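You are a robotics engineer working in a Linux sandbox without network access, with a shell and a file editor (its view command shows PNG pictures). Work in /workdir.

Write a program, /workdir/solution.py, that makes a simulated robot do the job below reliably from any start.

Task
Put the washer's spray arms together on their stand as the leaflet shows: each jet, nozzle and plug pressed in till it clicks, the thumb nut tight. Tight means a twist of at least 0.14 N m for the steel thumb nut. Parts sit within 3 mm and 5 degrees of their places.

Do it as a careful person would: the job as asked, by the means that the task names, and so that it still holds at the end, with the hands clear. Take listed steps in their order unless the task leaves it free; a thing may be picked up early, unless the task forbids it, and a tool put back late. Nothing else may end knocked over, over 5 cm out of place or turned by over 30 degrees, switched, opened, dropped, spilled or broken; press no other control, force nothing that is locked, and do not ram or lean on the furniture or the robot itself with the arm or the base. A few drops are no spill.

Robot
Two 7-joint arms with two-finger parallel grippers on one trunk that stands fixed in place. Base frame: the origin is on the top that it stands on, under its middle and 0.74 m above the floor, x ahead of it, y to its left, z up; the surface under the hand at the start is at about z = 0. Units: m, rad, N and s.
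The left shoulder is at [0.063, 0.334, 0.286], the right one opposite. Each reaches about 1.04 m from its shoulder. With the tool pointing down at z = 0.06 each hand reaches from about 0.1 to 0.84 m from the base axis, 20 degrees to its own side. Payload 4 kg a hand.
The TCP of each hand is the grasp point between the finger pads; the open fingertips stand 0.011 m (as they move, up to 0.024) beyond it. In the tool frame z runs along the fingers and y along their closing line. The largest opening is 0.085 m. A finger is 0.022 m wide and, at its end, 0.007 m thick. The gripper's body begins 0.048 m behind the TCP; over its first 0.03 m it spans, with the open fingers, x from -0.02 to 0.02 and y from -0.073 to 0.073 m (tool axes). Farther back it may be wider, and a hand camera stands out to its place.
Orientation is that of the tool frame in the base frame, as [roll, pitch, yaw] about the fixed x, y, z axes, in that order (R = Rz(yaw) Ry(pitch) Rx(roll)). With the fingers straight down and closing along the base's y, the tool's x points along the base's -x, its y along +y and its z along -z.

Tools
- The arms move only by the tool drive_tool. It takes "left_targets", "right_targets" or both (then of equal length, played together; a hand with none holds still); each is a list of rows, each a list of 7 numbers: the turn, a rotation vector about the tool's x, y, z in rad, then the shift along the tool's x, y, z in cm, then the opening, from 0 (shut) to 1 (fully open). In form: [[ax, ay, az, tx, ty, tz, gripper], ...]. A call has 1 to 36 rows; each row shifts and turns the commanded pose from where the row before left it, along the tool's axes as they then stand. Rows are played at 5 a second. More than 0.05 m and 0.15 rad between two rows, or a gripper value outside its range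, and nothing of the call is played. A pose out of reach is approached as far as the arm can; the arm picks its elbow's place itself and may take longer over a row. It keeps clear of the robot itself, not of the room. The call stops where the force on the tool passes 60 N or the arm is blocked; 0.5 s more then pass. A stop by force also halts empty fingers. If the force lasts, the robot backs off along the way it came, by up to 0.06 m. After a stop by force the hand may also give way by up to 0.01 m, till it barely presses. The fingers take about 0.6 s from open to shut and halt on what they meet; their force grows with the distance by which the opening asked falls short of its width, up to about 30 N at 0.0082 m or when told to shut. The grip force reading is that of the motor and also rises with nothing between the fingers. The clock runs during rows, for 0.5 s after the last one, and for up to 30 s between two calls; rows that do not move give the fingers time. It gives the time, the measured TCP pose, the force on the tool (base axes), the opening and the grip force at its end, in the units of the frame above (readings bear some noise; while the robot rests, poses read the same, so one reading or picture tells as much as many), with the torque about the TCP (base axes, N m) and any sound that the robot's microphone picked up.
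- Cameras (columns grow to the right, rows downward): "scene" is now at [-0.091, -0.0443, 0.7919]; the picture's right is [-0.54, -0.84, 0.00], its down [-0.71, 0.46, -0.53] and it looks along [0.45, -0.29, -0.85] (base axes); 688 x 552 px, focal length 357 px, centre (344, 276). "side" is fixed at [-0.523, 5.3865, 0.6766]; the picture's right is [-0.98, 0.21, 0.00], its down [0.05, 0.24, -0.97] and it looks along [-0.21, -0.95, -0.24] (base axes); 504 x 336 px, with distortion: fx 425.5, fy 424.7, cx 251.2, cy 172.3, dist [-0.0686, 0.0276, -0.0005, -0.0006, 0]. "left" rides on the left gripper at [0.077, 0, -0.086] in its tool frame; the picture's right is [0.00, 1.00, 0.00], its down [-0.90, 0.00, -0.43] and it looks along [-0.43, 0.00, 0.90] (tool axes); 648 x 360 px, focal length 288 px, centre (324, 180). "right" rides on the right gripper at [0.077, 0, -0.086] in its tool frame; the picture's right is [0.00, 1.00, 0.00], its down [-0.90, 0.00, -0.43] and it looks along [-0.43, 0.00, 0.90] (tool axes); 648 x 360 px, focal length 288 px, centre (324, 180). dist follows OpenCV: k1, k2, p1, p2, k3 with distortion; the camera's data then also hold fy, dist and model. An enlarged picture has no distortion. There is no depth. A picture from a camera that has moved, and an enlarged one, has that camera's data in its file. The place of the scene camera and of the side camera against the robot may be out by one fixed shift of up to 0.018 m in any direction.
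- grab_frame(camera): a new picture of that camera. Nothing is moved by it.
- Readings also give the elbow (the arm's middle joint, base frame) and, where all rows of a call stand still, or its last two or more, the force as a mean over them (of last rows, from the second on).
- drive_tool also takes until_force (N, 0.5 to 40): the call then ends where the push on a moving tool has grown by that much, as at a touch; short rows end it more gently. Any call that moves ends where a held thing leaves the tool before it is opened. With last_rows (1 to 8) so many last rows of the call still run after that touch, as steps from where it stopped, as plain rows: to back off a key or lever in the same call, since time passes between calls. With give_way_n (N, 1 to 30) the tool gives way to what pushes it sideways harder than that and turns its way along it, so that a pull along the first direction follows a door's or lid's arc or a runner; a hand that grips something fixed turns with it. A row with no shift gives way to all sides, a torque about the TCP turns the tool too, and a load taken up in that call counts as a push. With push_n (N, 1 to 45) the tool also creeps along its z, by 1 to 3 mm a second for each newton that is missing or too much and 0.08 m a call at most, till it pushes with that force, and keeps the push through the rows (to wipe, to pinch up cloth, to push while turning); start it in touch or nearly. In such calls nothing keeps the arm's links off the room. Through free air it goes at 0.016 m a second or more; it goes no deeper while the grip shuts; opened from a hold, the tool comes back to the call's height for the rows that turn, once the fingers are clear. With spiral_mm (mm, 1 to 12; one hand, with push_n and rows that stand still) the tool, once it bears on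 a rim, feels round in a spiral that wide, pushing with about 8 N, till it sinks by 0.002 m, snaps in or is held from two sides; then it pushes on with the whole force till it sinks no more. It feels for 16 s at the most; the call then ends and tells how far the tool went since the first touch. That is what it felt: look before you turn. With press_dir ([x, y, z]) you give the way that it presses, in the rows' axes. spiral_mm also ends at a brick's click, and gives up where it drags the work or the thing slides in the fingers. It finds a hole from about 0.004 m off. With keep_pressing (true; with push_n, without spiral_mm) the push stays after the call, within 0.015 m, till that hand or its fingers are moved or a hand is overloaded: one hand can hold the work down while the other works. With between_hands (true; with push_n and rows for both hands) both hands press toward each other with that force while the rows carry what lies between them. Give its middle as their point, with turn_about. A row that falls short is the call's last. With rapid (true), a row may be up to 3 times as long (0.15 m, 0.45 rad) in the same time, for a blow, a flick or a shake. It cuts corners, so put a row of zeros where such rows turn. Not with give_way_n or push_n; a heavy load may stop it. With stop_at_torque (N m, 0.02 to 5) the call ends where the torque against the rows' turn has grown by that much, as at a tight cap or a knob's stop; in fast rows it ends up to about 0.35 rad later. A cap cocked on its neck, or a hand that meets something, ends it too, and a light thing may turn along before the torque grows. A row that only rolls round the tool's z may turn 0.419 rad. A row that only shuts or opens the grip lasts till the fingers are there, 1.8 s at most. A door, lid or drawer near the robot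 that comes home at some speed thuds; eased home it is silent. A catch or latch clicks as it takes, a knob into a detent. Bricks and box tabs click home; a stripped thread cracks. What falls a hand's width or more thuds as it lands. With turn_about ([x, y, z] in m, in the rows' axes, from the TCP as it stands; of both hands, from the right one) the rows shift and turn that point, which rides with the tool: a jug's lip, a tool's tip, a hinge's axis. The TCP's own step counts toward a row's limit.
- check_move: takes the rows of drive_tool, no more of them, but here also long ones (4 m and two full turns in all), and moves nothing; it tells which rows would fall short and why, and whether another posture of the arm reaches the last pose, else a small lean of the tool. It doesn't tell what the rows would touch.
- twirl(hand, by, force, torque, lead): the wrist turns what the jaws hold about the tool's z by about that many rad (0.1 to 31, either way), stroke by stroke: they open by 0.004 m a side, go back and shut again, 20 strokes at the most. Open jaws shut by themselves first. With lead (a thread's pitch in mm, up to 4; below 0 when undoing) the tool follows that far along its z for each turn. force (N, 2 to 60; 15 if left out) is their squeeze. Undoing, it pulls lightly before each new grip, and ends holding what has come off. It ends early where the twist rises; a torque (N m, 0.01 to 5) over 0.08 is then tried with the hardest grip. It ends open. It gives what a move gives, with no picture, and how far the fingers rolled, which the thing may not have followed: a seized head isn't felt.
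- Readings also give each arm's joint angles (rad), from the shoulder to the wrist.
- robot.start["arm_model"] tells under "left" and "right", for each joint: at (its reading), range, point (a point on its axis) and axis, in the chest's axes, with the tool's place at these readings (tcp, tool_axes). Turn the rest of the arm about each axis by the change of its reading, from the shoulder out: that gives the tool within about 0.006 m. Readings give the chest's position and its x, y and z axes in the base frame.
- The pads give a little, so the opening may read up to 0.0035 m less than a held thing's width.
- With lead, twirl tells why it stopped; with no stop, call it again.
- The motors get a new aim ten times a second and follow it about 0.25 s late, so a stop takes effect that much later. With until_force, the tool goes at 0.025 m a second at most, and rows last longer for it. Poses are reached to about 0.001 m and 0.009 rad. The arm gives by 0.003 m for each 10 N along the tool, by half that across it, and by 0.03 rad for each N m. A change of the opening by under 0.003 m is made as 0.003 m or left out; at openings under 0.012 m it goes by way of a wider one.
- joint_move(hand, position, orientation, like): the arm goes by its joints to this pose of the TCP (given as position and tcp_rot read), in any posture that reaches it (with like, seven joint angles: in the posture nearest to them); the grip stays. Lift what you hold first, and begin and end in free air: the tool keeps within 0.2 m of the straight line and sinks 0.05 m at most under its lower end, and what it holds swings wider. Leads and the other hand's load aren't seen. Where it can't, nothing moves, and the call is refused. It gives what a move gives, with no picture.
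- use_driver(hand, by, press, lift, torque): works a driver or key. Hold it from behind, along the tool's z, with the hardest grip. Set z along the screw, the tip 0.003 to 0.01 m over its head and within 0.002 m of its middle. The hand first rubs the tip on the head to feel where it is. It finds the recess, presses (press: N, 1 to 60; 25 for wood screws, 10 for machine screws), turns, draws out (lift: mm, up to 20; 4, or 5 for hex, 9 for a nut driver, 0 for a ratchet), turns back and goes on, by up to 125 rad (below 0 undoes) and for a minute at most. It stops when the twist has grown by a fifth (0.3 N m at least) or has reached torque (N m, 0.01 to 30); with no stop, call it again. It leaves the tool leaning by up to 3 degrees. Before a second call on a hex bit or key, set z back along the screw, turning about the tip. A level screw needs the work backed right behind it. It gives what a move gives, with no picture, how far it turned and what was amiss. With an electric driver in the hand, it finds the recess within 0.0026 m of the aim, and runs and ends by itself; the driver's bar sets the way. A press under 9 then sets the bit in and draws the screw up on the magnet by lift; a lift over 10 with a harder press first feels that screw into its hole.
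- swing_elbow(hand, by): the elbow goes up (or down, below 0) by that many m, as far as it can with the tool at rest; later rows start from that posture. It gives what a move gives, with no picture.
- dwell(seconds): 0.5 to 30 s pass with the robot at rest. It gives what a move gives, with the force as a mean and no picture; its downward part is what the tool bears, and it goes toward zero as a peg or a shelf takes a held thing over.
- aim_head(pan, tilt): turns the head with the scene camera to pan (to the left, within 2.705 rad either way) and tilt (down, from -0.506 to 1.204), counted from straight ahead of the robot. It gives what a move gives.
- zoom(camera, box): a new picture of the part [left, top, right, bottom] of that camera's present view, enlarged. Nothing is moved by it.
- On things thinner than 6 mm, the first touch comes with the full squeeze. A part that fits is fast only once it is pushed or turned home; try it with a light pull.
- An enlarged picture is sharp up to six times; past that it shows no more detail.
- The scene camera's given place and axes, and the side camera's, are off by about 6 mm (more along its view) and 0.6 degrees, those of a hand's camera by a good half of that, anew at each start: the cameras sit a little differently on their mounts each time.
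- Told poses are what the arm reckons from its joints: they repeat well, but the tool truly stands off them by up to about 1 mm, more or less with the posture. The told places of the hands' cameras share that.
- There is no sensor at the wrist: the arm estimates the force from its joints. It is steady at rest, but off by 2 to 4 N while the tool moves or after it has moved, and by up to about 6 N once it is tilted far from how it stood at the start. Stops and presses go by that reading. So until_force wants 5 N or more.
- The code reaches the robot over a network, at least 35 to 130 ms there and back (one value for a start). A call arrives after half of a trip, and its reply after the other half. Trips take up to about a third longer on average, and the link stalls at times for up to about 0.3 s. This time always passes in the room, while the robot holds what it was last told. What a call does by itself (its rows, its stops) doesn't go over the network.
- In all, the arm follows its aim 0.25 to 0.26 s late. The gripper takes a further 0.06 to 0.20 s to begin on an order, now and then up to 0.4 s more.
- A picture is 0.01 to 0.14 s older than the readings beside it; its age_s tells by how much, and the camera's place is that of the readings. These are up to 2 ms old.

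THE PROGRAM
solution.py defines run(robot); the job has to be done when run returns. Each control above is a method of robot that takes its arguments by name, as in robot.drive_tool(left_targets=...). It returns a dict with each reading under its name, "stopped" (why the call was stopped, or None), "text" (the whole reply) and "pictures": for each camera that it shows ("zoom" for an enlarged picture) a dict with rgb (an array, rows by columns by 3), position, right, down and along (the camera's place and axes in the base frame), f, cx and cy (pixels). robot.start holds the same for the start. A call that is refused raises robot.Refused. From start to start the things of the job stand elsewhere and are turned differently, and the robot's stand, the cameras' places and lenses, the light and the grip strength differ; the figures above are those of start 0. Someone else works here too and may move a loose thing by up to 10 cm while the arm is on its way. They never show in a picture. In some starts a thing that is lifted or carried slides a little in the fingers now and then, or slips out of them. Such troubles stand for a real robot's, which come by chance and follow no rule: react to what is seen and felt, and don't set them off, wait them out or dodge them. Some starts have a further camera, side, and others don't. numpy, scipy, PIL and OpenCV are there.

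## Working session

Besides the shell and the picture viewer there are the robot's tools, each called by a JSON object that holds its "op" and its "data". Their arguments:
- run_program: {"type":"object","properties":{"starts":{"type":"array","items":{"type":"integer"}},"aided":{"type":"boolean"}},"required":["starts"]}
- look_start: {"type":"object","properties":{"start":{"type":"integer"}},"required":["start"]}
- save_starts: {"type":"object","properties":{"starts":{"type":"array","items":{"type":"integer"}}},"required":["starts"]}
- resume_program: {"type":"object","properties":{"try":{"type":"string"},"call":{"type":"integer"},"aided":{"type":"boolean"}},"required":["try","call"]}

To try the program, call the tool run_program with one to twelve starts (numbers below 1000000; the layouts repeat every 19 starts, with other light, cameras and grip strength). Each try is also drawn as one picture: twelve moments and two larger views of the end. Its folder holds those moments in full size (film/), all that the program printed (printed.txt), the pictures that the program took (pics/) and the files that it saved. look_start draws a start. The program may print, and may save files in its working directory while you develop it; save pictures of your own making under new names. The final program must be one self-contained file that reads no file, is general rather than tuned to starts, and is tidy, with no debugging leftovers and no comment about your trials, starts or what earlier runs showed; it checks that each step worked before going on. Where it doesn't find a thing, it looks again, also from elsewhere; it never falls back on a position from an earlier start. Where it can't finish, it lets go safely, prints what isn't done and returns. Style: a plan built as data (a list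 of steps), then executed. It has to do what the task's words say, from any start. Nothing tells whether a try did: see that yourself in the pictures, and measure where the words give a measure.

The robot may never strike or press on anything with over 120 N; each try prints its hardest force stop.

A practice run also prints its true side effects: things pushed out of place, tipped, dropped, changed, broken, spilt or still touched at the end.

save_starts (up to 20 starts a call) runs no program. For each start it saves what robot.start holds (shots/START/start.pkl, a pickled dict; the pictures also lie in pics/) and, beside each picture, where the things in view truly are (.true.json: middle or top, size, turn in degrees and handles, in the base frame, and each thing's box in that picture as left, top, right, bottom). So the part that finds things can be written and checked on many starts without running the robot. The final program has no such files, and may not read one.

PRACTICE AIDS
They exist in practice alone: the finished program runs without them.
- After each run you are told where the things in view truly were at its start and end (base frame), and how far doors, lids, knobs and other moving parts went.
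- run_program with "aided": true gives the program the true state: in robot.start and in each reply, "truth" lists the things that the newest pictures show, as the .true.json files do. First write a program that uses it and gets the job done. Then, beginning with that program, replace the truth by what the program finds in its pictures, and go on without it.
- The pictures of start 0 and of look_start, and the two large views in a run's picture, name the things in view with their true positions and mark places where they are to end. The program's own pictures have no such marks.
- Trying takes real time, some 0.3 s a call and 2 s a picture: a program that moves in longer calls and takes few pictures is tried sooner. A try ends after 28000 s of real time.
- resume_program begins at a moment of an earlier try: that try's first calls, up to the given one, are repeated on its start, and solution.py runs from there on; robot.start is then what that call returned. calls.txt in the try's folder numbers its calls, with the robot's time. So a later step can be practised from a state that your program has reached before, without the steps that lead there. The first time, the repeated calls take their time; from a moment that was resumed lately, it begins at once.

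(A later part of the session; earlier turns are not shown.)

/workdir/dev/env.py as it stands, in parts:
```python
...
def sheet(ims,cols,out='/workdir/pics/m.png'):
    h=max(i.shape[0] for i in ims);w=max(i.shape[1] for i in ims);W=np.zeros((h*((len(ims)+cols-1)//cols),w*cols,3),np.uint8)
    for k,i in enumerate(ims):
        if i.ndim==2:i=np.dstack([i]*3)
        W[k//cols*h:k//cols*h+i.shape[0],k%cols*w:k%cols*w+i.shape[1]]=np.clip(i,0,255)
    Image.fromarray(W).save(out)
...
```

{"op": "run_program", "data": {"starts": [19,20,21,22,23,24,25,26,27,28,29,30]}}

```text
start 19: the program ran to its end; ended at 1856 s after 1074 calls; force stops 0; side effects: none; picture: runs/043_start19/film.png
truly, at the start (base frame, m): bearing ring middle [0.367, 0.008, 0.005], turned -168.0 degrees; wide wash arm middle [0.34, -0.239, 0.012], turned 12.0 degrees; spacer sleeve middle [0.504, -0.488, 0.011], turned 62.0 degrees; narrow rinse arm middle [0.13, -0.498, 0.008], turned 141.0 degrees; brass bush middle [0.397, -0.88, 0.004], turned -21.0 degrees; steel thumb nut middle [0.605, -0.815, 0.008], turned 159.0 degrees; red rinse nozzle middle [0.3, -0.622, 0.007], turned -102.0 degrees; red rinse nozzle middle [0.418, -0.417, 0.013], turned 101.0 degrees; red rinse nozzle middle [0.364, -0.627, 0.007], turned -66.0 degrees; blue wash jet middle [0.469, -0.112, 0.009], turned -151.0 degrees; blue wash jet middle [0.355, -0.381, 0.015], turned -18.0 degrees; blue wash jet middle [0.511, 0.022, 0.009], turned -102.0 degrees; blue wash jet middle [0.517, -0.112, 0.009], turned -55.0 degrees; orange wash jet middle [0.158, -0.127, 0.009], turned -36.0 degrees; orange wash jet middle [0.202, -0.346, 0.009], turned 114.0 degrees; black end plug middle [0.575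, -0.103, 0.009], turned 74.0 degrees
truly, at the end (base frame, m): wide wash arm middle [0.374, -0.449, 0.046], turned -90.0 degrees; spacer sleeve middle [0.374, -0.45, 0.069], turned 63.0 degrees; narrow rinse arm middle [0.373, -0.449, 0.088], turned -90.0 degrees; brass bush middle [0.375, -0.45, 0.1], turned -20.0 degrees; steel thumb nut middle [0.374, -0.45, 0.112], turned -155.0 degrees; red rinse nozzle middle [0.267, -0.45, 0.099], turned -102.0 degrees; red rinse nozzle middle [0.315, -0.449, 0.099], turned 12.0 degrees; red rinse nozzle middle [0.431, -0.449, 0.099], turned -85.0 degrees; red rinse nozzle middle [0.479, -0.449, 0.099], turned -48.0 degrees; blue wash jet middle [0.375, -0.359, 0.055], turned 60.0 degrees; blue wash jet middle [0.373, -0.504, 0.055], turned -118.0 degrees; blue wash jet middle [0.373, -0.539, 0.055], turned -122.0 degrees; blue wash jet middle [0.374, -0.394, 0.055], turned 1.0 degrees; orange wash jet middle [0.373, -0.571, 0.055], turned -129.0 degrees; orange wash jet middle [0.375, -0.327, 0.055], turned 32.0 degrees; black end plug middle [0.375, -0.295, 0.054], turned 61.0 degrees
#29 counts [1, 1, 1, 1, 1, 1, 2, 2, 4, 4] 2
#618 fit the black end plug: the black end plug does not go in
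#1072 The spray arms are put together.

start 20: the program ran to its end; ended at 32 s after 31 calls; force stops 0; side effects: none; picture: runs/043_start20/film.png
truly, at the start (base frame, m): bearing ring middle [0.514, 0.225, 0.005], turned 58.0 degrees; wide wash arm middle [0.293, 0.109, 0.012], turned -3.0 degrees; spacer sleeve middle [0.539, -0.237, 0.011], turned 83.0 degrees; narrow rinse arm middle [0.462, -0.437, 0.008], turned 42.0 degrees; steel thumb nut middle [0.516, -0.295, 0.008], turned -108.0 degrees; red rinse nozzle middle [0.583, -0.608, 0.007], turned -20.0 degrees; blue wash jet middle [0.434, 0.002, 0.008], turned 77.0 degrees; blue wash jet middle [0.437, -0.166, 0.014], turned -134.0 degrees; orange wash jet middle [0.525, -0.046, 0.009], turned 154.0 degrees; black end plug middle [0.332, -0.135, 0.015], turned 13.0 degrees; black end plug middle [0.445, 0.043, 0.009], turned 153.0 degrees; leaflet middle [0.687, -0.182, 0.133], turned -90.0 degrees; nozzle board middle [0.289, -0.505, 0.007], turned -90.0 degrees
truly, at the end (base frame, m): bearing ring middle [0.514, 0.225, 0.005], turned 58.0 degrees; wide wash arm middle [0.293, 0.109, 0.012], turned -3.0 degrees; spacer sleeve middle [0.539, -0.237, 0.011], turned 83.0 degrees; narrow rinse arm middle [0.462, -0.437, 0.008], turned 42.0 degrees; brass bush middle [0.16, -0.544, 0.004], turned -174.0 degrees; steel thumb nut middle [0.516, -0.295, 0.008], turned -108.0 degrees; red rinse nozzle middle [0.078, -0.432, 0.007], turned -106.0 degrees; red rinse nozzle middle [0.238, -0.603, 0.007], turned 171.0 degrees; red rinse nozzle middle [0.205, -0.358, 0.007], turned 136.0 degrees; blue wash jet middle [0.434, 0.002, 0.008], turned 77.0 degrees; blue wash jet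 middle [0.437, -0.166, 0.014], turned -134.0 degrees; blue wash jet middle [0.082, 0.065, 0.009], turned -110.0 degrees; blue wash jet middle [0.187, 0.262, 0.009], turned -7.0 degrees; orange wash jet middle [0.035, 0.138, 0.009], turned 47.0 degrees; orange wash jet middle [0.525, -0.046, 0.009], turned 154.0 degrees; black end plug middle [0.332, -0.135, 0.015], turned 13.0 degrees
#16 find the stand: the hands' cameras do not show the stand
#16 find the stand: aim_head was refused: no such method
#16 find the stand: aim_head was refused: no such method
#16 find the stand: aim_head was refused: no such method
#25 find the stand: the hands' cameras do not show the stand
#25 find the stand: aim_head was refused: no such method
#25 find the stand: aim_head was refused: no such method
#25 find the stand: aim_head was refused: no such method
#25 Not done: find the stand; find the parts; keep the spacer sleeve within reach; keep the brass bush within reach; keep the thumb nut within reach; keep the black end plug within reach; keep the orange jet within reach; keep the blue jet within reach; keep the red nozzle within reach; fit the bearing ring; fit the wash arm; fit the blue jet; fit the blue jet; fit the blue jet; fit the blue jet; fit the orange jet; fit the orange jet; fit the black end plug; fit the black end plug; fit the spacer sleeve; fit the rinse arm; fit the red nozzle; fit the red nozzle; fit the red nozzle; fit the red nozzle; fit the brass bush; fit the thumb nut

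start 21: the program ran to its end; ended at 1121 s after 591 calls; force stops 0; side effects: none; picture: runs/043_start21/film.png
truly, at the start (base frame, m): bearing ring middle [0.506, -0.012, 0.005], turned 155.0 degrees; wide wash arm middle [0.393, 0.13, 0.012], turned -1.0 degrees; spacer sleeve middle [0.163, -0.274, 0.011], turned 7.0 degrees; narrow rinse arm middle [0.42, -0.366, 0.008], turned -91.0 degrees; brass bush middle [0.393, -0.509, 0.004], turned -68.0 degrees; steel thumb nut middle [0.466, -0.431, 0.008], turned 85.0 degrees; red rinse nozzle middle [0.301, -0.322, 0.007], turned -54.0 degrees; red rinse nozzle middle [0.265, -0.386, 0.007], turned 178.0 degrees; red rinse nozzle middle [0.527, -0.459, 0.007], turned -21.0 degrees; red rinse nozzle middle [0.137, -0.217, 0.007], turned 174.0 degrees; blue wash jet middle [0.145, 0.043, 0.009], turned 172.0 degrees; blue wash jet middle [0.211, -0.034, 0.009], turned -143.0 degrees; blue wash jet middle [0.324, 0.357, 0.009], turned 90.0 degrees; blue wash jet middle [0.359, -0.068, 0.015], turned -147.0 degrees; orange wash jet middle [0.188, 0.167, 0.009], turned -143.0 degrees; orange wash jet middle [0.439, 0.025, 0.009], turned 11.0 degrees
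truly, at the end (base frame, m): bearing ring middle [0.373, -0.15, 0.029], turned 109.0 degrees; wide wash arm middle [0.374, -0.149, 0.046], turned -90.0 degrees; spacer sleeve middle [0.163, -0.274, 0.011], turned 7.0 degrees; narrow rinse arm middle [0.42, -0.366, 0.008], turned -91.0 degrees; brass bush middle [0.393, -0.509, 0.004], turned -68.0 degrees; steel thumb nut middle [0.466, -0.431, 0.008], turned 85.0 degrees; red rinse nozzle middle [0.132, -0.45, 0.007], turned 37.0 degrees; red rinse nozzle middle [0.265, -0.386, 0.007], turned 178.0 degrees; red rinse nozzle middle [0.527, -0.459, 0.007], turned -21.0 degrees; red rinse nozzle middle [0.137, -0.217, 0.007], turned 174.0 degrees; blue wash jet middle [0.374, -0.204, 0.055], turned -75.0 degrees; blue wash jet middle [0.374, -0.059, 0.055], turned -106.0 degrees; blue wash jet middle [0.374, -0.239, 0.055], turned 56.0 degrees; blue wash jet middle [0.374, -0.094, 0.055], turned 36.0 degrees; orange wash jet middle [0.374, -0.027, 0.054], turned 149.0 degrees; orange wash jet middle [0.373, -0.271, 0.055], turned -41.0 degrees
#28 counts [1, 1, 1, 1, 1, 1, 2, 2, 4, 4] 2
#48 keep the blue jet within reach: the fingers did not close on the blue jet
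#552 fit the black end plug: the left arm was stopped: stopped (left hand): the held thing left the tool; the commanded pose is now the measured one
#553 the black end plug has slipped from the fingers
#572 fit the black end plug: there is no way to take the black end plug
#588 fit the black end plug: there is no way to take the black end plug
#588 fit the black end plug: no black end plug is to be seen
#588 fit the black end plug: no black end plug is to be seen
#588 fit the black end plug: no black end plug is to be seen
#588 fit the black end plug: no black end plug is to be seen
#588 fit the black end plug: no black end plug is to be seen
#588 fit the black end plug: no black end plug is to be seen
#588 fit the black end plug: no black end plug is to be seen
#588 fit the black end plug: no black end plug is to be seen
#588 fit the black end plug: no black end plug is to be seen
#590 Not done: fit the black end plug; fit the spacer sleeve; fit the rinse arm; fit the red nozzle; fit the red nozzle; fit the red nozzle; fit the red nozzle; fit the brass bush; fit the thumb nut

start 22: the program ran to its end; ended at 1948 s after 1203 calls; force stops 0; side effects: none; picture: runs/043_start22/film.png
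truly, at the start (base frame, m): bearing ring middle [0.37, -0.055, 0.005], turned -73.0 degrees; wide wash arm middle [0.361, 0.01, 0.012], turned -1.0 degrees; narrow rinse arm middle [0.204, -0.457, 0.008], turned 84.0 degrees; brass bush middle [0.421, -0.487, 0.004], turned -92.0 degrees; steel thumb nut middle [0.437, -0.732, 0.008], turned 26.0 degrees; red rinse nozzle middle [0.374, -0.512, 0.007], turned 90.0 degrees; red rinse nozzle middle [0.514, -0.517, 0.007], turned 0.0 degrees; red rinse nozzle middle [0.525, -0.629, 0.007], turned -129.0 degrees; red rinse nozzle middle [0.377, -0.607, 0.007], turned 8.0 degrees; blue wash jet middle [0.461, -0.099, 0.013], turned 91.0 degrees; blue wash jet middle [0.482, 0.121, 0.009], turned 108.0 degrees; blue wash jet middle [0.11, 0.167, 0.009], turned 44.0 degrees; blue wash jet middle [0.27, -0.184, 0.015], turned 90.0 degrees; orange wash jet middle [0.214, -0.195, 0.009], turned -112.0 degrees; orange wash jet middle [0.103, -0.18, 0.009], turned 154.0 degrees; black end plug middle [0.615, 0.015, 0.009], turned -24.0 degrees
truly, at the end (base frame, m): wide wash arm middle [0.374, -0.25, 0.046], turned 91.0 degrees; spacer sleeve middle [0.374, -0.25, 0.069], turned 119.0 degrees; narrow rinse arm middle [0.514, -0.116, 0.008], turned -10.0 degrees; brass bush middle [0.421, -0.487, 0.004], turned -92.0 degrees; steel thumb nut middle [0.437, -0.732, 0.008], turned 26.0 degrees; red rinse nozzle middle [0.514, -0.517, 0.007], turned 0.0 degrees; red rinse nozzle middle [0.427, -0.055, 0.007], turned 30.0 degrees; red rinse nozzle middle [0.377, -0.607, 0.007], turned 8.0 degrees; blue wash jet middle [0.374, -0.305, 0.055], turned 109.0 degrees; blue wash jet middle [0.373, -0.195, 0.055], turned 104.0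 degrees; blue wash jet middle [0.375, -0.34, 0.055], turned 22.0 degrees; blue wash jet middle [0.373, -0.16, 0.055], turned 34.0 degrees; orange wash jet middle [0.375, -0.372, 0.055], turned 22.0 degrees; orange wash jet middle [0.373, -0.128, 0.055], turned -178.0 degrees; black end plug middle [0.375, -0.404, 0.054], turned -24.0 degrees; black end plug middle [0.373, -0.096, 0.054], turned -107.0 degrees
#29 counts [1, 1, 1, 1, 1, 1, 2, 2, 4, 4] 2
#167 fit the blue jet: the right arm was stopped: stopped (right hand): the held thing left the tool; the commanded pose is now the measured one
#168 the blue jet has slipped from the fingers
#738 fit the red nozzle: the red nozzle does not go in
#783 fit the red nozzle: the red nozzle could not be lined up
#828 fit the red nozzle: the red nozzle could not be lined up
#885 fit the red nozzle: the red nozzle does not show in its place
#888 fit the red nozzle: the red nozzle does not show in its place
#894 fit the red nozzle: the red nozzle does not show in its place
#960 fit the red nozzle: the red nozzle does not go in
#1004 fit the red nozzle: the red nozzle could not be lined up
#1054 fit the red nozzle: the red nozzle could not be lined up
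#1097 fit the red nozzle: the red nozzle could not be lined up
#1141 fit the red nozzle: the red nozzle could not be lined up
#1188 fit the red nozzle: the red nozzle could not be lined up
#1199 Not done: fit the red nozzle; fit the red nozzle; fit the red nozzle; fit the red nozzle; fit the brass bush; fit the thumb nut

start 23: the program ran to its end; ended at 2068 s after 1063 calls; force stops 0; side effects: none; picture: runs/043_start23/film.png
truly, at the start (base frame, m): bearing ring middle [0.566, 0.299, 0.005], turned -34.0 degrees; wide wash arm middle [0.17, 0.15, 0.012], turned 173.0 degrees; spacer sleeve middle [0.323, -0.238, 0.011], turned -90.0 degrees; narrow rinse arm middle [0.286, -0.294, 0.008], turned -94.0 degrees; brass bush middle [0.409, -0.36, 0.004], turned 130.0 degrees; steel thumb nut middle [0.292, -0.441, 0.008], turned -17.0 degrees; red rinse nozzle middle [0.109, -0.216, 0.007], turned 45.0 degrees; red rinse nozzle middle [0.241, -0.229, 0.007], turned -128.0 degrees; blue wash jet middle [0.138, -0.019, 0.009], turned -3.0 degrees; blue wash jet middle [0.225, -0.062, 0.015], turned 2.0 degrees; blue wash jet middle [0.424, 0.246, 0.009], turned -11.0 degrees; blue wash jet middle [0.124, 0.222, 0.009], turned -39.0 degrees; orange wash jet middle [0.318, -0.019, 0.015], turned -21.0 degrees; orange wash jet middle [0.355, 0.331, 0.009], turned 11.0 degrees; black end plug middle [0.229, 0.435, 0.009], turned -33.0 degrees; black end plug middle [0.356, 0.409, 0.009], turned -57.0 degrees
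truly, at the end (base frame, m): bearing ring middle [0.275, -0.05, 0.029], turned -79.0 degrees; wide wash arm middle [0.274, -0.05, 0.046], turned -90.0 degrees; spacer sleeve middle [0.274, -0.05, 0.069], turned -90.0 degrees; narrow rinse arm middle [0.273, -0.05, 0.088], turned -90.0 degrees; brass bush middle [0.274, -0.05, 0.1], turned 130.0 degrees; steel thumb nut middle [0.274, -0.05, 0.112], turned -17.0 degrees; red rinse nozzle middle [0.167, -0.05, 0.099], turned 30.0 degrees; red rinse nozzle middle [0.331, -0.05, 0.099], turned 169.0 degrees; red rinse nozzle middle [0.379, -0.05, 0.099], turned 18.0 degrees; red rinse nozzle middle [0.215, -0.05, 0.1], turned -63.0 degrees; blue wash jet middle [0.273, 0.04, 0.055], turned 11.0 degrees; blue wash jet middle [0.274, 0.005, 0.055], turned 89.0 degrees; blue wash jet middle [0.274, -0.105, 0.055], turned -13.0 degrees; blue wash jet middle [0.275, -0.14, 0.055], turned 54.0 degrees; orange wash jet middle [0.273, 0.072, 0.055], turned 26.0 degrees; orange wash jet middle [0.275, -0.172, 0.055], turned 56.0 degrees
#39 counts [1, 1, 1, 1, 1, 1, 2, 2, 4, 4] 2
#1063 The spray arms are put together.

start 24: the program ran to its end; ended at 1975 s after 1058 calls; force stops 0; side effects: none; picture: runs/043_start24/film.png
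truly, at the start (base frame, m): bearing ring middle [0.177, 0.149, 0.005], turned -132.0 degrees; wide wash arm middle [0.392, 0.104, 0.012], turned -2.0 degrees; spacer sleeve middle [0.388, -0.657, 0.011], turned -137.0 degrees; narrow rinse arm middle [0.432, -0.307, 0.008], turned -79.0 degrees; brass bush middle [0.503, -0.529, 0.004], turned -82.0 degrees; steel thumb nut middle [0.133, -0.138, 0.008], turned -38.0 degrees; red rinse nozzle middle [0.474, -0.44, 0.007], turned -85.0 degrees; red rinse nozzle middle [0.22, -0.204, 0.007], turned -136.0 degrees; red rinse nozzle middle [0.234, -0.303, 0.007], turned -169.0 degrees; blue wash jet middle [0.16, -0.05, 0.009], turned 16.0 degrees; blue wash jet middle [0.495, 0.052, 0.009], turned 98.0 degrees; blue wash jet middle [0.095, 0.125, 0.009], turned 39.0 degrees; blue wash jet middle [0.555, 0.254, 0.009], turned -18.0 degrees; orange wash jet middle [0.383, 0.317, 0.009], turned 167.0 degrees; orange wash jet middle [0.21, -0.014, 0.009], turned -66.0 degrees; black end plug middle [0.407, -0.11, 0.015], turned 0.0 degrees
truly, at the end (base frame, m): wide wash arm middle [0.374, -0.149, 0.046], turned -90.0 degrees; spacer sleeve middle [0.374, -0.15, 0.069], turned -137.0 degrees; narrow rinse arm middle [0.373, -0.149, 0.088], turned -90.0 degrees; brass bush middle [0.374, -0.15, 0.1], turned -84.0 degrees; steel thumb nut middle [0.374, -0.15, 0.112], turned -44.0 degrees; red rinse nozzle middle [0.267, -0.149, 0.099], turned 41.0 degrees; red rinse nozzle middle [0.431, -0.149, 0.099], turned -88.0 degrees; red rinse nozzle middle [0.315, -0.149, 0.099], turned -3.0 degrees; red rinse nozzle middle [0.479, -0.149, 0.099], turned 80.0 degrees; blue wash jet middle [0.375, -0.059, 0.055], turned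 7.0 degrees; blue wash jet middle [0.375, -0.094, 0.055], turned 89.0 degrees; blue wash jet middle [0.374, -0.239, 0.055], turned -149.0 degrees; blue wash jet middle [0.374, -0.204, 0.055], turned -14.0 degrees; orange wash jet middle [0.374, -0.271, 0.054], turned 96.0 degrees; orange wash jet middle [0.375, -0.028, 0.055], turned -34.0 degrees; black end plug middle [0.375, 0.005, 0.054], turned -62.0 degrees
#29 counts [1, 1, 1, 1, 1, 1, 2, 2, 4, 4] 2
#1057 The spray arms are put together.

start 25: the program ran to its end; ended at 1671 s after 984 calls; force stops 0; side effects: none; picture: runs/043_start25/film.png
truly, at the start (base frame, m): bearing ring middle [0.524, -0.351, 0.005], turned -170.0 degrees; wide wash arm middle [0.384, -0.2, 0.012], turned 0.0 degrees; narrow rinse arm middle [0.094, -0.512, 0.008], turned 145.0 degrees; brass bush middle [0.38, -0.891, 0.004], turned 20.0 degrees; steel thumb nut middle [0.503, -0.543, 0.008], turned 21.0 degrees; red rinse nozzle middle [0.344, -0.408, 0.013], turned 12.0 degrees; red rinse nozzle middle [0.424, -0.551, 0.013], turned 67.0 degrees; red rinse nozzle middle [0.435, -0.625, 0.007], turned -21.0 degrees; blue wash jet middle [0.181, -0.18, 0.009], turned -156.0 degrees; blue wash jet middle [0.419, -0.416, 0.015], turned 90.0 degrees; blue wash jet middle [0.33, 0.023, 0.009], turned -152.0 degrees; blue wash jet middle [0.579, -0.015, 0.009], turned 25.0 degrees; orange wash jet middle [0.427, -0.28, 0.009], turned 36.0 degrees; orange wash jet middle [0.628, -0.093, 0.009], turned -51.0 degrees; black end plug middle [0.216, -0.28, 0.009], turned 124.0 degrees; black end plug middle [0.491, -0.273, 0.009], turned -143.0 degrees
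truly, at the end (base frame, m): bearing ring middle [0.374, -0.45, 0.029], turned -167.0 degrees; wide wash arm middle [0.374, -0.449, 0.046], turned -90.0 degrees; spacer sleeve middle [0.374, -0.45, 0.069], turned -14.0 degrees; narrow rinse arm middle [0.373, -0.449, 0.088], turned -90.0 degrees; brass bush middle [0.374, -0.451, 0.1], turned 19.0 degrees; steel thumb nut middle [0.374, -0.45, 0.112], turned 21.0 degrees; red rinse nozzle middle [0.479, -0.449, 0.099], turned 119.0 degrees; red rinse nozzle middle [0.315, -0.45, 0.099], turned 59.0 degrees; red rinse nozzle middle [0.431, -0.449, 0.099], turned 1.0 degrees; red rinse nozzle middle [0.267, -0.45, 0.099], turned -62.0 degrees; blue wash jet middle [0.374, -0.359, 0.055], turned 61.0 degrees; blue wash jet middle [0.375, -0.539, 0.055], turned -21.0 degrees; blue wash jet middle [0.374, -0.504, 0.056], turned -136.0 degrees; blue wash jet middle [0.374, -0.394, 0.055], turned 60.0 degrees; orange wash jet middle [0.375, -0.571, 0.055], turned 28.0 degrees; orange wash jet middle [0.374, -0.327, 0.055], turned -73.0 degrees
#28 counts [1, 1, 1, 1, 1, 1, 2, 2, 4, 4] 2
#182 fit the blue jet: the blue jet does not show in its place
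#982 The spray arms are put together.

start 26: the program ran to its end; ended at 1899 s after 1027 calls; force stops 0; side effects: none; picture: runs/043_start26/film.png
truly, at the start (base frame, m): bearing ring middle [0.416, 0.279, 0.005], turned -101.0 degrees; wide wash arm middle [0.358, 0.145, 0.012], turned 0.0 degrees; narrow rinse arm middle [0.161, -0.128, 0.008], turned 176.0 degrees; brass bush middle [0.305, -0.289, 0.004], turned -151.0 degrees; steel thumb nut middle [0.533, -0.536, 0.008], turned 26.0 degrees; red rinse nozzle middle [0.376, -0.161, 0.013], turned -177.0 degrees; red rinse nozzle middle [0.319, -0.162, 0.013], turned -140.0 degrees; red rinse nozzle middle [0.355, -0.105, 0.013], turned -112.0 degrees; blue wash jet middle [0.272, 0.404, 0.009], turned -79.0 degrees; blue wash jet middle [0.483, 0.203, 0.009], turned -65.0 degrees; blue wash jet middle [0.326, -0.051, 0.015], turned 51.0 degrees; blue wash jet middle [0.324, 0.075, 0.009], turned -81.0 degrees; orange wash jet middle [0.074, 0.128, 0.009], turned 135.0 degrees; orange wash jet middle [0.533, 0.262, 0.009], turned 4.0 degrees; black end plug middle [0.151, 0.268, 0.009], turned -177.0 degrees; black end plug middle [0.15, 0.047, 0.009], turned 124.0 degrees
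truly, at the end (base frame, m): bearing ring middle [0.324, -0.1, 0.029], turned -115.0 degrees; wide wash arm middle [0.324, -0.1, 0.046], turned -90.0 degrees; narrow rinse arm middle [0.324, -0.099, 0.088], turned -90.0 degrees; brass bush middle [0.324, -0.1, 0.1], turned -151.0 degrees; steel thumb nut middle [0.324, -0.1, 0.112], turned 25.0 degrees; red rinse nozzle middle [0.382, -0.099, 0.099], turned -151.0 degrees; red rinse nozzle middle [0.43, -0.1, 0.099], turned 24.0 degrees; red rinse nozzle middle [0.266, -0.099, 0.099], turned -51.0 degrees; blue wash jet middle [0.325, -0.19, 0.055], turned 27.0 degrees; blue wash jet middle [0.324, -0.01, 0.055], turned 95.0 degrees; blue wash jet middle [0.324, -0.155, 0.055], turned -17.0 degrees; blue wash jet middle [0.324, -0.045, 0.055], turned 65.0 degrees; orange wash jet middle [0.325, -0.222, 0.055], turned 109.0 degrees; orange wash jet middle [0.324, 0.022, 0.055], turned 14.0 degrees; black end plug middle [0.324, 0.054, 0.054], turned 136.0 degrees; black end plug middle [0.325, -0.254, 0.054], turned 72.0 degrees
#25 counts [1, 1, 1, 1, 1, 1, 2, 2, 4, 4] 2
#71 keep the blue jet within reach: there is no way to take the blue jet
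#1024 The spray arms are put together.

start 27: the program ran to its end; ended at 803 s after 216 calls; force stops 0; side effects: none; picture: runs/043_start27/film.png
truly, at the start (base frame, m): bearing ring middle [0.524, 0.063, 0.005], turned 32.0 degrees; wide wash arm middle [0.127, 0.101, 0.012], turned 96.0 degrees; spacer sleeve middle [0.405, -0.294, 0.011], turned 136.0 degrees; narrow rinse arm middle [0.286, -0.173, 0.008], turned 70.0 degrees; brass bush middle [0.301, -0.497, 0.004], turned -7.0 degrees; steel thumb nut middle [0.484, -0.288, 0.008], turned 12.0 degrees; red rinse nozzle middle [0.517, -0.235, 0.007], turned -78.0 degrees; red rinse nozzle middle [0.464, -0.346, 0.007], turned 36.0 degrees; red rinse nozzle middle [0.491, -0.161, 0.007], turned -99.0 degrees; red rinse nozzle middle [0.551, -0.154, 0.007], turned -60.0 degrees; blue wash jet middle [0.368, 0.218, 0.009], turned -2.0 degrees; blue wash jet middle [0.238, 0.48, 0.009], turned -53.0 degrees; blue wash jet middle [0.485, 0.187, 0.009], turned 41.0 degrees; blue wash jet middle [0.305, 0.259, 0.009], turned -20.0 degrees; orange wash jet middle [0.588, 0.405, 0.009], turned -122.0 degrees; orange wash jet middle [0.148, 0.361, 0.009], turned 27.0 degrees
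truly, at the end (base frame, m): bearing ring middle [0.374, 0.001, 0.029], turned 32.0 degrees; wide wash arm middle [0.127, 0.101, 0.012], turned 96.0 degrees; spacer sleeve middle [0.405, -0.294, 0.011], turned 136.0 degrees; narrow rinse arm middle [0.286, -0.173, 0.008], turned 70.0 degrees; brass bush middle [0.301, -0.497, 0.004], turned -7.0 degrees; steel thumb nut middle [0.484, -0.288, 0.008], turned 12.0 degrees; red rinse nozzle middle [0.517, -0.235, 0.007], turned -78.0 degrees; red rinse nozzle middle [0.464, -0.346, 0.007], turned 36.0 degrees; red rinse nozzle middle [0.491, -0.161, 0.007], turned -99.0 degrees; red rinse nozzle middle [0.551, -0.154, 0.007], turned -60.0 degrees; blue wash jet middle [0.368, 0.218, 0.009], turned -2.0 degrees; blue wash jet middle [0.238, 0.48, 0.009], turned -53.0 degrees; blue wash jet middle [0.485, 0.187, 0.009], turned 41.0 degrees; blue wash jet middle [0.305, 0.259, 0.009], turned -20.0 degrees; orange wash jet middle [0.588, 0.405, 0.009], turned -122.0 degrees; orange wash jet middle [0.148, 0.361, 0.009], turned 27.0 degrees
#24 counts [1, 1, 1, 1, 1, 1, 2, 2, 4, 4] 2
#58 fit the bearing ring: there is no way to take out the bearing ring
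#214 fit the bearing ring: no bearing ring is to be seen
#214 fit the bearing ring: no bearing ring is to be seen
#214 fit the bearing ring: no bearing ring is to be seen
#214 fit the bearing ring: no bearing ring is to be seen
#214 fit the bearing ring: no bearing ring is to be seen
#214 fit the bearing ring: no bearing ring is to be seen
#214 fit the bearing ring: no bearing ring is to be seen
#214 fit the bearing ring: no bearing ring is to be seen
#214 fit the bearing ring: no bearing ring is to be seen
#214 fit the bearing ring: no bearing ring is to be seen
#214 fit the bearing ring: no bearing ring is to be seen
#216 Not done: fit the bearing ring; fit the wash arm; fit the blue jet; fit the blue jet; fit the blue jet; fit the blue jet; fit the orange jet; fit the orange jet; fit the black end plug; fit the black end plug; fit the spacer sleeve; fit the rinse arm; fit the red nozzle; fit the red nozzle; fit the red nozzle; fit the red nozzle; fit the brass bush; fit the thumb nut

start 28: the program ran to its end; ended at 1906 s after 1041 calls; force stops 0; side effects: none; picture: runs/043_start28/film.png
truly, at the start (base frame, m): bearing ring middle [0.49, 0.455, 0.005], turned -167.0 degrees; wide wash arm middle [0.294, 0.366, 0.012], turned -5.0 degrees; spacer sleeve middle [0.327, -0.301, 0.011], turned 110.0 degrees; narrow rinse arm middle [0.187, 0.053, 0.008], turned 29.0 degrees; brass bush middle [0.458, -0.127, 0.004], turned -89.0 degrees; steel thumb nut middle [0.467, -0.241, 0.008], turned 26.0 degrees; red rinse nozzle middle [0.353, -0.083, 0.007], turned 75.0 degrees; red rinse nozzle middle [0.345, -0.034, 0.007], turned 83.0 degrees; red rinse nozzle middle [0.111, -0.101, 0.007], turned -59.0 degrees; red rinse nozzle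 middle [0.377, -0.343, 0.007], turned -68.0 degrees; blue wash jet middle [0.343, 0.598, 0.009], turned -95.0 degrees; blue wash jet middle [0.542, 0.31, 0.009], turned -58.0 degrees; blue wash jet middle [0.222, 0.612, 0.009], turned 176.0 degrees; orange wash jet middle [0.52, 0.363, 0.009], turned -44.0 degrees; orange wash jet middle [0.444, 0.6, 0.009], turned 68.0 degrees; black end plug middle [0.382, 0.636, 0.009], turned 117.0 degrees
truly, at the end (base frame, m): bearing ring middle [0.373, 0.15, 0.029], turned -61.0 degrees; wide wash arm middle [0.374, 0.15, 0.046], turned -90.0 degrees; spacer sleeve middle [0.374, 0.15, 0.069], turned 95.0 degrees; narrow rinse arm middle [0.373, 0.151, 0.088], turned 90.0 degrees; brass bush middle [0.374, 0.15, 0.1], turned -89.0 degrees; steel thumb nut middle [0.374, 0.15, 0.112], turned 26.0 degrees; red rinse nozzle middle [0.315, 0.151, 0.099], turned 35.0 degrees; red rinse nozzle middle [0.431, 0.15, 0.099], turned 89.0 degrees; red rinse nozzle middle [0.479, 0.15, 0.099], turned -41.0 degrees; red rinse nozzle middle [0.267, 0.152, 0.099], turned -142.0 degrees; blue wash jet middle [0.375, 0.205, 0.055], turned 1.0 degrees; blue wash jet middle [0.374, 0.095, 0.055], turned -31.0 degrees; blue wash jet middle [0.375, 0.24, 0.055], turned -104.0 degrees; blue wash jet middle [0.374, 0.06, 0.055], turned 10.0 degrees; orange wash jet middle [0.375, 0.272, 0.055], turned -99.0 degrees; orange wash jet middle [0.374, 0.028, 0.055], turned 56.0 degrees
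#33 counts [1, 1, 1, 1, 1, 1, 2, 2, 4, 4] 2
#163 fit the blue jet: the left arm was stopped: stopped (left hand): the held thing left the tool; the commanded pose is now the measured one
#164 the blue jet has slipped from the fingers
#282 fit the blue jet: the fingers did not close on the blue jet
#313 fit the blue jet: the left arm was stopped: stopped (left hand): the held thing left the tool; the commanded pose is now the measured one
#314 the blue jet has slipped from the fingers
#397 fit the orange jet: the left arm was stopped: stopped (left hand): the held thing left the tool; the commanded pose is now the measured one
#398 the orange jet has slipped from the fingers
#1039 The spray arms are put together.

start 29: the program ran to its end; ended at 2027 s after 949 calls; force stops 0; side effects: none; picture: runs/043_start29/film.png
truly, at the start (base frame, m): bearing ring middle [0.42, 0.074, 0.005], turned 164.0 degrees; wide wash arm middle [0.334, 0.15, 0.012], turned 0.0 degrees; spacer sleeve middle [0.296, -0.33, 0.011], turned 79.0 degrees; narrow rinse arm middle [0.026, -0.177, 0.008], turned 92.0 degrees; brass bush middle [0.441, -0.272, 0.004], turned -166.0 degrees; steel thumb nut middle [0.241, -0.284, 0.008], turned -84.0 degrees; red rinse nozzle middle [0.181, -0.141, 0.007], turned -37.0 degrees; red rinse nozzle middle [0.332, -0.132, 0.013], turned -173.0 degrees; red rinse nozzle middle [0.328, -0.571, 0.007], turned 12.0 degrees; red rinse nozzle middle [0.488, -0.406, 0.007], turned 22.0 degrees; blue wash jet middle [0.41, 0.396, 0.009], turned -103.0 degrees; blue wash jet middle [0.335, 0.091, 0.009], turned -64.0 degrees; blue wash jet middle [0.425, 0.345, 0.009], turned 30.0 degrees; blue wash jet middle [0.299,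 -0.08, 0.014], turned 105.0 degrees; orange wash jet middle [0.16, 0.043, 0.009], turned 3.0 degrees; orange wash jet middle [0.331, 0.374, 0.009], turned 165.0 degrees
truly, at the end (base frame, m): bearing ring middle [0.324, -0.1, 0.029], turned 119.0 degrees; wide wash arm middle [0.324, -0.099, 0.046], turned -90.0 degrees; spacer sleeve middle [0.324, -0.1, 0.069], turned 79.0 degrees; narrow rinse arm middle [0.325, -0.1, 0.088], turned 90.0 degrees; brass bush middle [0.441, -0.272, 0.004], turned -166.0 degrees; steel thumb nut middle [0.241, -0.284, 0.008], turned -84.0 degrees; red rinse nozzle middle [0.211, -0.344, 0.007], turned 150.0 degrees; red rinse nozzle middle [0.412, -0.345, 0.007], turned 150.0 degrees; red rinse nozzle middle [0.328, -0.571, 0.007], turned 12.0 degrees; red rinse nozzle middle [0.488, -0.406, 0.007], turned 22.0 degrees; blue wash jet middle [0.324, -0.189, 0.055], turned 48.0 degrees; blue wash jet middle [0.324, -0.154, 0.055], turned -45.0 degrees; blue wash jet middle [0.324, -0.044, 0.055], turned 30.0 degrees; blue wash jet middle [0.324, -0.009, 0.055], turned 11.0 degrees; orange wash jet middle [0.324, 0.023, 0.055], turned 33.0 degrees; orange wash jet middle [0.324, -0.221, 0.055], turned 115.0 degrees
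#55 counts [1, 1, 1, 1, 1, 1, 2, 2, 4, 3] 2
#76 keep the blue jet within reach: there is no way to take the blue jet
#201 fit the blue jet: the blue jet does not show in its place
#763 fit the rinse arm: there is no way to take out the rinse arm
#947 fit the rinse arm: no rinse arm is to be seen
#947 fit the rinse arm: no rinse arm is to be seen
#947 fit the rinse arm: no rinse arm is to be seen
#947 fit the rinse arm: no rinse arm is to be seen
#947 fit the rinse arm: no rinse arm is to be seen
#947 fit the rinse arm: no rinse arm is to be seen
#947 fit the rinse arm: no rinse arm is to be seen
#947 fit the rinse arm: no rinse arm is to be seen
#947 fit the rinse arm: no rinse arm is to be seen
#947 fit the rinse arm: no rinse arm is to be seen
#947 fit the rinse arm: no rinse arm is to be seen
#949 Not done: fit the rinse arm; fit the red nozzle; fit the red nozzle; fit the red nozzle; fit the red nozzle; fit the brass bush; fit the thumb nut

start 30: the program ran to its end; ended at 1844 s after 1024 calls; force stops 0; side effects: none; picture: runs/043_start30/film.png
truly, at the start (base frame, m): bearing ring middle [0.427, 0.165, 0.005], turned 24.0 degrees; wide wash arm middle [0.534, 0.065, 0.012], turned -92.0 degrees; spacer sleeve middle [0.416, -0.223, 0.011], turned -178.0 degrees; narrow rinse arm middle [0.588, -0.304, 0.008], turned 97.0 degrees; brass bush middle [0.361, -0.48, 0.004], turned -67.0 degrees; steel thumb nut middle [0.183, -0.145, 0.008], turned -6.0 degrees; red rinse nozzle middle [0.454, -0.104, 0.013], turned 106.0 degrees; red rinse nozzle middle [0.439, -0.388, 0.007], turned 140.0 degrees; red rinse nozzle middle [0.1, -0.268, 0.007], turned 165.0 degrees; red rinse nozzle middle [0.362, -0.084, 0.013], turned -166.0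 degrees; blue wash jet middle [0.232, 0.072, 0.009], turned -15.0 degrees; blue wash jet middle [0.616, 0.4, 0.009], turned -152.0 degrees; blue wash jet middle [0.401, 0.49, 0.009], turned 167.0 degrees; blue wash jet middle [0.354, 0.549, 0.009], turned 143.0 degrees; orange wash jet middle [0.296, 0.254, 0.009], turned 56.0 degrees; orange wash jet middle [0.08, 0.194, 0.009], turned -18.0 degrees
truly, at the end (base frame, m): bearing ring middle [0.374, 0.0, 0.029], turned 40.0 degrees; wide wash arm middle [0.374, -0.001, 0.046], turned -90.0 degrees; spacer sleeve middle [0.373, 0.0, 0.069], turned -178.0 degrees; narrow rinse arm middle [0.373, 0.0, 0.088], turned 90.0 degrees; brass bush middle [0.374, 0.0, 0.1], turned -72.0 degrees; steel thumb nut middle [0.374, 0.0, 0.112], turned -6.0 degrees; red rinse nozzle middle [0.315, -0.001, 0.099], turned 91.0 degrees; red rinse nozzle middle [0.267, 0.0, 0.099], turned 57.0 degrees; red rinse nozzle middle [0.431, 0.0, 0.099], turned 127.0 degrees; blue wash jet middle [0.374, -0.091, 0.055], turned -120.0 degrees; blue wash jet middle [0.374, -0.056, 0.055], turned 161.0 degrees; blue wash jet middle [0.375, 0.089, 0.055], turned 81.0 degrees; blue wash jet middle [0.374, 0.054, 0.055], turned 76.0 degrees; orange wash jet middle [0.375, 0.121, 0.055], turned 86.0 degrees; orange wash jet middle [0.374, -0.122, 0.055], turned -146.0 degrees; black end plug middle [0.375, 0.153, 0.054], turned 13.0 degrees
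#51 counts [1, 1, 1, 2, 1, 1, 2, 2, 4, 4] 2
#51 keep the spacer sleeve within reach: there is no way to take the spacer sleeve
#51 keep the spacer sleeve within reach: there is no way to take the spacer sleeve
#51 keep the spacer sleeve within reach: there is no way to take the spacer sleeve
#51 keep the spacer sleeve within reach: there is no way to take the spacer sleeve
#951 fit the brass bush: the fingers did not close on the brass bush
#960 fit the brass bush: the fingers did not close on the brass bush
#1022 The spray arms are put together.
```

```bash
cd /workdir; cut -c1-200 runs/043_start20/log.txt | head -30; ls runs/043_start20/pics; grep -l "aim_head" runs/*/calls.txt runs/*/log.txt | head
```

```text
#0 0s STEP find the stand  real 0 cpu 1
#3 11s  travel right True [ 307.2 -481.6  390. ] yaw -32 lean 0 0.2s
#4 13s  travel left True [435.4 119.4 326.6] yaw 180 lean 15 0.1s
#8 15s mount [-2.4  0.7 -0.9] sup 0.94
#11 19s  travel left True [429.3  30.  326.6] yaw -157 lean 15 0.1s
#14 22s  travel left True [309.9  30.  326.6] yaw -157 lean 15 0.1s
#16 22s !! find the stand: the hands' cameras do not show the stand
#16 22s REFUSED aim_head no such method
#16 22s !! find the stand: aim_head was refused: no such method
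#16 22s REFUSED aim_head no such method
#16 22s !! find the stand: aim_head was refused: no such method
#16 22s REFUSED aim_head no such method
#16 22s !! find the stand: aim_head was refused: no such method
#17 26s  travel left True [435.4 119.4 326.6] yaw 180 lean 15 0.1s
#20 29s  travel left True [429.3  30.  326.6] yaw -157 lean 15 0.1s
#23 31s  travel left True [309.9  30.  326.6] yaw -157 lean 15 0.1s
#25 31s !! find the stand: the hands' cameras do not show the stand
#25 31s REFUSED aim_head no such method
#25 31s !! find the stand: aim_head was refused: no such method
#25 31s REFUSED aim_head no such method
#25 31s !! find the stand: aim_head was refused: no such method
#25 31s REFUSED aim_head no such method
#25 31s !! find the stand: aim_head was refused: no such method
#25 31s STEP take the hands away  real 55 cpu 7
#25 31s !! Not done: find the stand; find the parts; keep the spacer sleeve within reach; keep the brass bush within reach; keep the thumb nut within reach; keep the black end plug within reach; keep 
#25 31s END real 55 cpu 7
000_left.json
000_left.png
000_right.json
000_right.png
000_scene.json
000_scene.png
000_side.json
000_side.png
001_zoom.json
001_zoom.png
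007_zoom.json
007_zoom.png
010_zoom.json
010_zoom.png
011_zoom.json
011_zoom.png
012_zoom.json
012_zoom.png
014_zoom.json
014_zoom.png
015_zoom.json
015_zoom.png
018_zoom.json
018_zoom.png
019_zoom.json
019_zoom.png
021_zoom.json
021_zoom.png
022_zoom.json
022_zoom.png
025_zoom.json
025_zoom.png
026_zoom.json
026_zoom.png
028_zoom.json
028_zoom.png
029_zoom.json
029_zoom.png
runs/003_start0/calls.txt
runs/043_start20/log.txt
```

```bash
cd /workdir && grep -n "aim_head" runs/003_start0/calls.txt | head -3; ls runs/003_start0 | head; grep -rn "aim_head" --include=*.py . | grep -v "^./backup\|^./solution\|^./src" | head -5; cat runs/043_start20/pics/000_scene.json; python3 - <<'E'
exec(open('/workdir/dev/env.py').read())
ims=[np.array(Image.open('/workdir/runs/043_start20/pics/%s.png'%n).convert('RGB')) for n in ('000_scene','011_zoom','012_zoom','014_zoom')]
sheet(ims,2)
E
```

```text
16:16 18.5 s aim_head
a0.pkl
a0.png
a1.pkl
a1.png
a2.pkl
a2.png
a3.pkl
a3.png
a4.pkl
a4.png
./runs/039_start12/solution.py:2499:            self.arms[0].call("aim_head", pan=pan, tilt=0.95)
./runs/023_start0/solution.py:2152:            robot.aim_head(pan=pan, tilt=0.95)
./runs/043_start28/solution.py:2674:            self.arms[0].call("aim_head", pan=pan, tilt=0.95)
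./runs/040_start12/solution.py:2534:            self.arms[0].call("aim_head", pan=pan, tilt=0.95)
./runs/042_start4/solution.py:2661:            self.arms[0].call("aim_head", pan=pan, tilt=0.95)
{"position": [0.5652, 5.3145, 1.1835], "right": [-0.8388, 0.5445, 0.0], "down": [0.202, 0.3112, -0.9286], "along": [-0.5056, -0.7789, -0.3711], "f": 421.3, "cx": 344.0, "cy": 276.0, "age_s": 0.072}
```

View /workdir/pics/m.png

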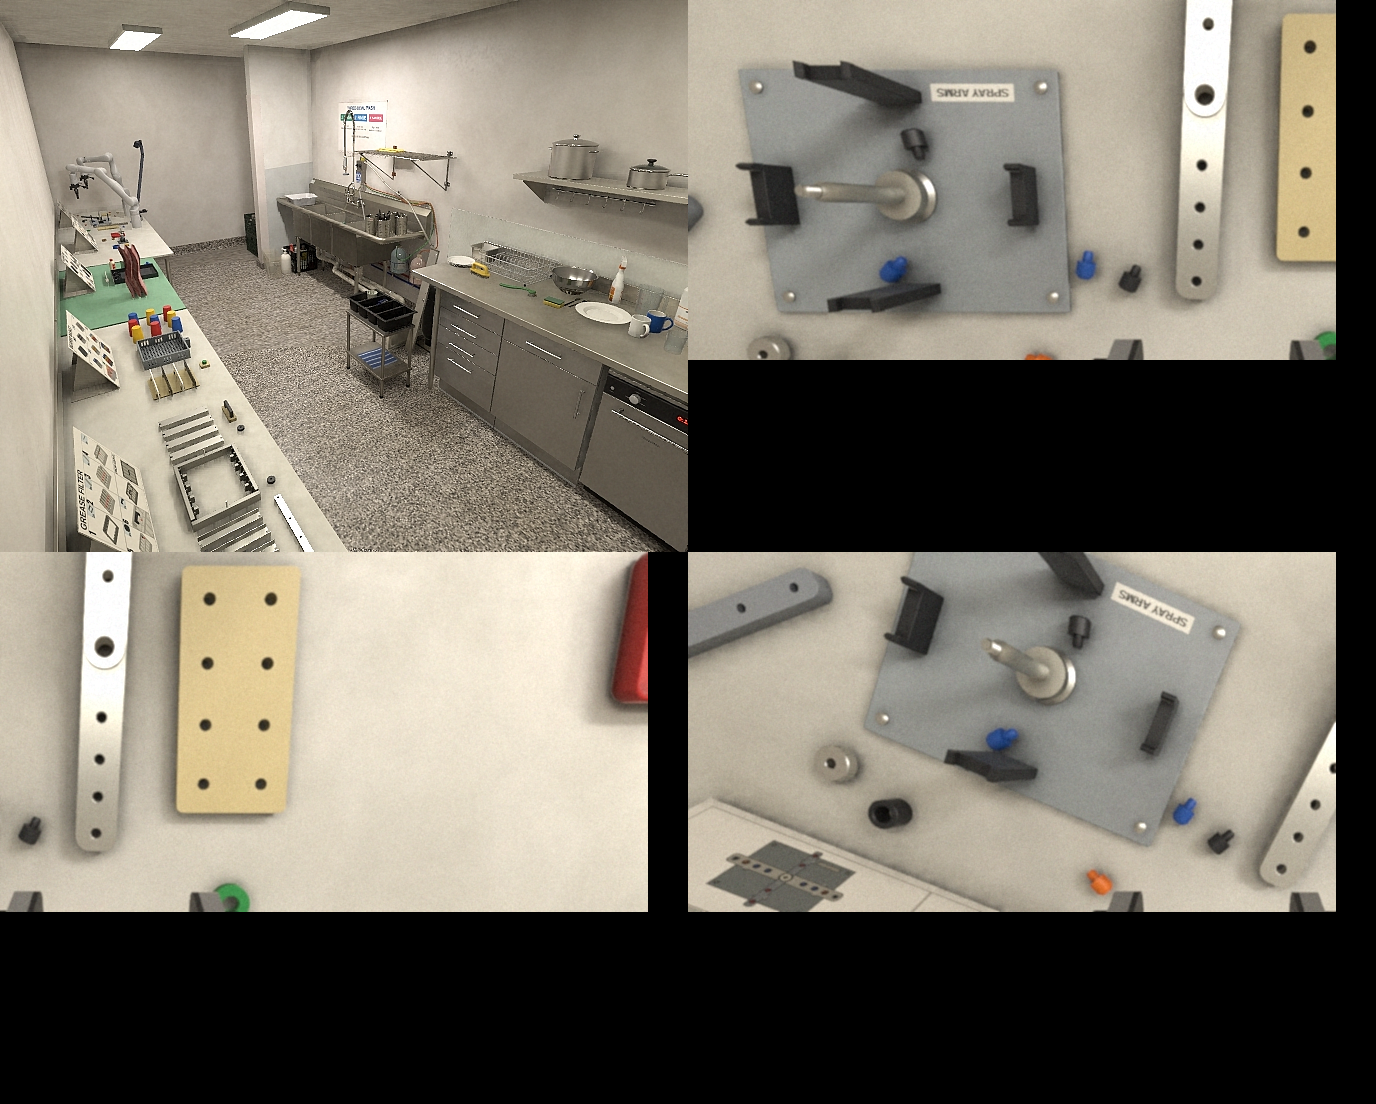

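{"op": "save_starts", "data": {"starts": [1000,1001,1002,1003,1004,1005,1006,1007,1008,1009,1010,1011,1012,1013,1014,1015,1016,1017,1018,20]}}

```text
shots/1000: start.pkl, pics/000_scene.true.json, pics/000_right.true.json, pics/000_left.true.json, pics/000_side.true.json
shots/1001: start.pkl, pics/000_scene.true.json, pics/000_right.true.json, pics/000_left.true.json, pics/000_side.true.json
shots/1002: start.pkl, pics/000_scene.true.json, pics/000_right.true.json, pics/000_left.true.json, pics/000_side.true.json
shots/1003: start.pkl, pics/000_scene.true.json, pics/000_right.true.json, pics/000_left.true.json, pics/000_side.true.json
shots/1004: start.pkl, pics/000_scene.true.json, pics/000_right.true.json, pics/000_left.true.json, pics/000_side.true.json
shots/1005: start.pkl, pics/000_scene.true.json, pics/000_right.true.json, pics/000_left.true.json, pics/000_side.true.json
shots/1006: start.pkl, pics/000_scene.true.json, pics/000_right.true.json, pics/000_left.true.json, pics/000_side.true.json
shots/1007: start.pkl, pics/000_scene.true.json, pics/000_right.true.json, pics/000_left.true.json, pics/000_side.true.json
shots/1008: start.pkl, pics/000_scene.true.json, pics/000_right.true.json, pics/000_left.true.json, pics/000_side.true.json
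shots/1009: start.pkl, pics/000_scene.true.json, pics/000_right.true.json, pics/000_left.true.json, pics/000_side.true.json
shots/1010: start.pkl, pics/000_scene.true.json, pics/000_right.true.json, pics/000_left.true.json, pics/000_side.true.json
shots/1011: start.pkl, pics/000_scene.true.json, pics/000_right.true.json, pics/000_left.true.json, pics/000_side.true.json
shots/1012: start.pkl, pics/000_scene.true.json, pics/000_right.true.json, pics/000_left.true.json, pics/000_side.true.json
shots/1013: start.pkl, pics/000_scene.true.json, pics/000_right.true.json, pics/000_left.true.json, pics/000_side.true.json
shots/1014: start.pkl, pics/000_scene.true.json, pics/000_right.true.json, pics/000_left.true.json, pics/000_side.true.json
shots/1015: start.pkl, pics/000_scene.true.json, pics/000_right.true.json, pics/000_left.true.json, pics/000_side.true.json
shots/1016: start.pkl, pics/000_scene.true.json, pics/000_right.true.json, pics/000_left.true.json, pics/000_side.true.json
shots/1017: start.pkl, pics/000_scene.true.json, pics/000_right.true.json, pics/000_left.true.json, pics/000_side.true.json
shots/1018: start.pkl, pics/000_scene.true.json, pics/000_right.true.json, pics/000_left.true.json, pics/000_side.true.json
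shots/20: start.pkl, pics/000_scene.true.json, pics/000_right.true.json, pics/000_left.true.json, pics/000_side.true.json
```

{"op": "save_starts", "data": {"starts": [1019,1020,1021,1022,1023,1024,1025,1026,1027,1028,1029,1030,1031,1032,1033,1034,1035,1036,1037,1038]}}

```text
shots/1019: start.pkl, pics/000_scene.true.json, pics/000_right.true.json, pics/000_left.true.json, pics/000_side.true.json
shots/1020: start.pkl, pics/000_scene.true.json, pics/000_right.true.json, pics/000_left.true.json, pics/000_side.true.json
shots/1021: start.pkl, pics/000_scene.true.json, pics/000_right.true.json, pics/000_left.true.json, pics/000_side.true.json
shots/1022: start.pkl, pics/000_scene.true.json, pics/000_right.true.json, pics/000_left.true.json, pics/000_side.true.json
shots/1023: start.pkl, pics/000_scene.true.json, pics/000_right.true.json, pics/000_left.true.json, pics/000_side.true.json
shots/1024: start.pkl, pics/000_scene.true.json, pics/000_right.true.json, pics/000_left.true.json, pics/000_side.true.json
shots/1025: start.pkl, pics/000_scene.true.json, pics/000_right.true.json, pics/000_left.true.json, pics/000_side.true.json
shots/1026: start.pkl, pics/000_scene.true.json, pics/000_right.true.json, pics/000_left.true.json, pics/000_side.true.json
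shots/1027: start.pkl, pics/000_scene.true.json, pics/000_right.true.json, pics/000_left.true.json, pics/000_side.true.json
shots/1028: start.pkl, pics/000_scene.true.json, pics/000_right.true.json, pics/000_left.true.json, pics/000_side.true.json
shots/1029: start.pkl, pics/000_scene.true.json, pics/000_right.true.json, pics/000_left.true.json, pics/000_side.true.json
shots/1030: start.pkl, pics/000_scene.true.json, pics/000_right.true.json, pics/000_left.true.json, pics/000_side.true.json
shots/1031: start.pkl, pics/000_scene.true.json, pics/000_right.true.json, pics/000_left.true.json, pics/000_side.true.json
shots/1032: start.pkl, pics/000_scene.true.json, pics/000_right.true.json, pics/000_left.true.json, pics/000_side.true.json
shots/1033: start.pkl, pics/000_scene.true.json, pics/000_right.true.json, pics/000_left.true.json, pics/000_side.true.json
shots/1034: start.pkl, pics/000_scene.true.json, pics/000_right.true.json, pics/000_left.true.json, pics/000_side.true.json
shots/1035: start.pkl, pics/000_scene.true.json, pics/000_right.true.json, pics/000_left.true.json, pics/000_side.true.json
shots/1036: start.pkl, pics/000_scene.true.json, pics/000_right.true.json, pics/000_left.true.json, pics/000_side.true.json
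shots/1037: start.pkl, pics/000_scene.true.json, pics/000_right.true.json, pics/000_left.true.json, pics/000_side.true.json
shots/1038: start.pkl, pics/000_scene.true.json, pics/000_right.true.json, pics/000_left.true.json, pics/000_side.true.json
```

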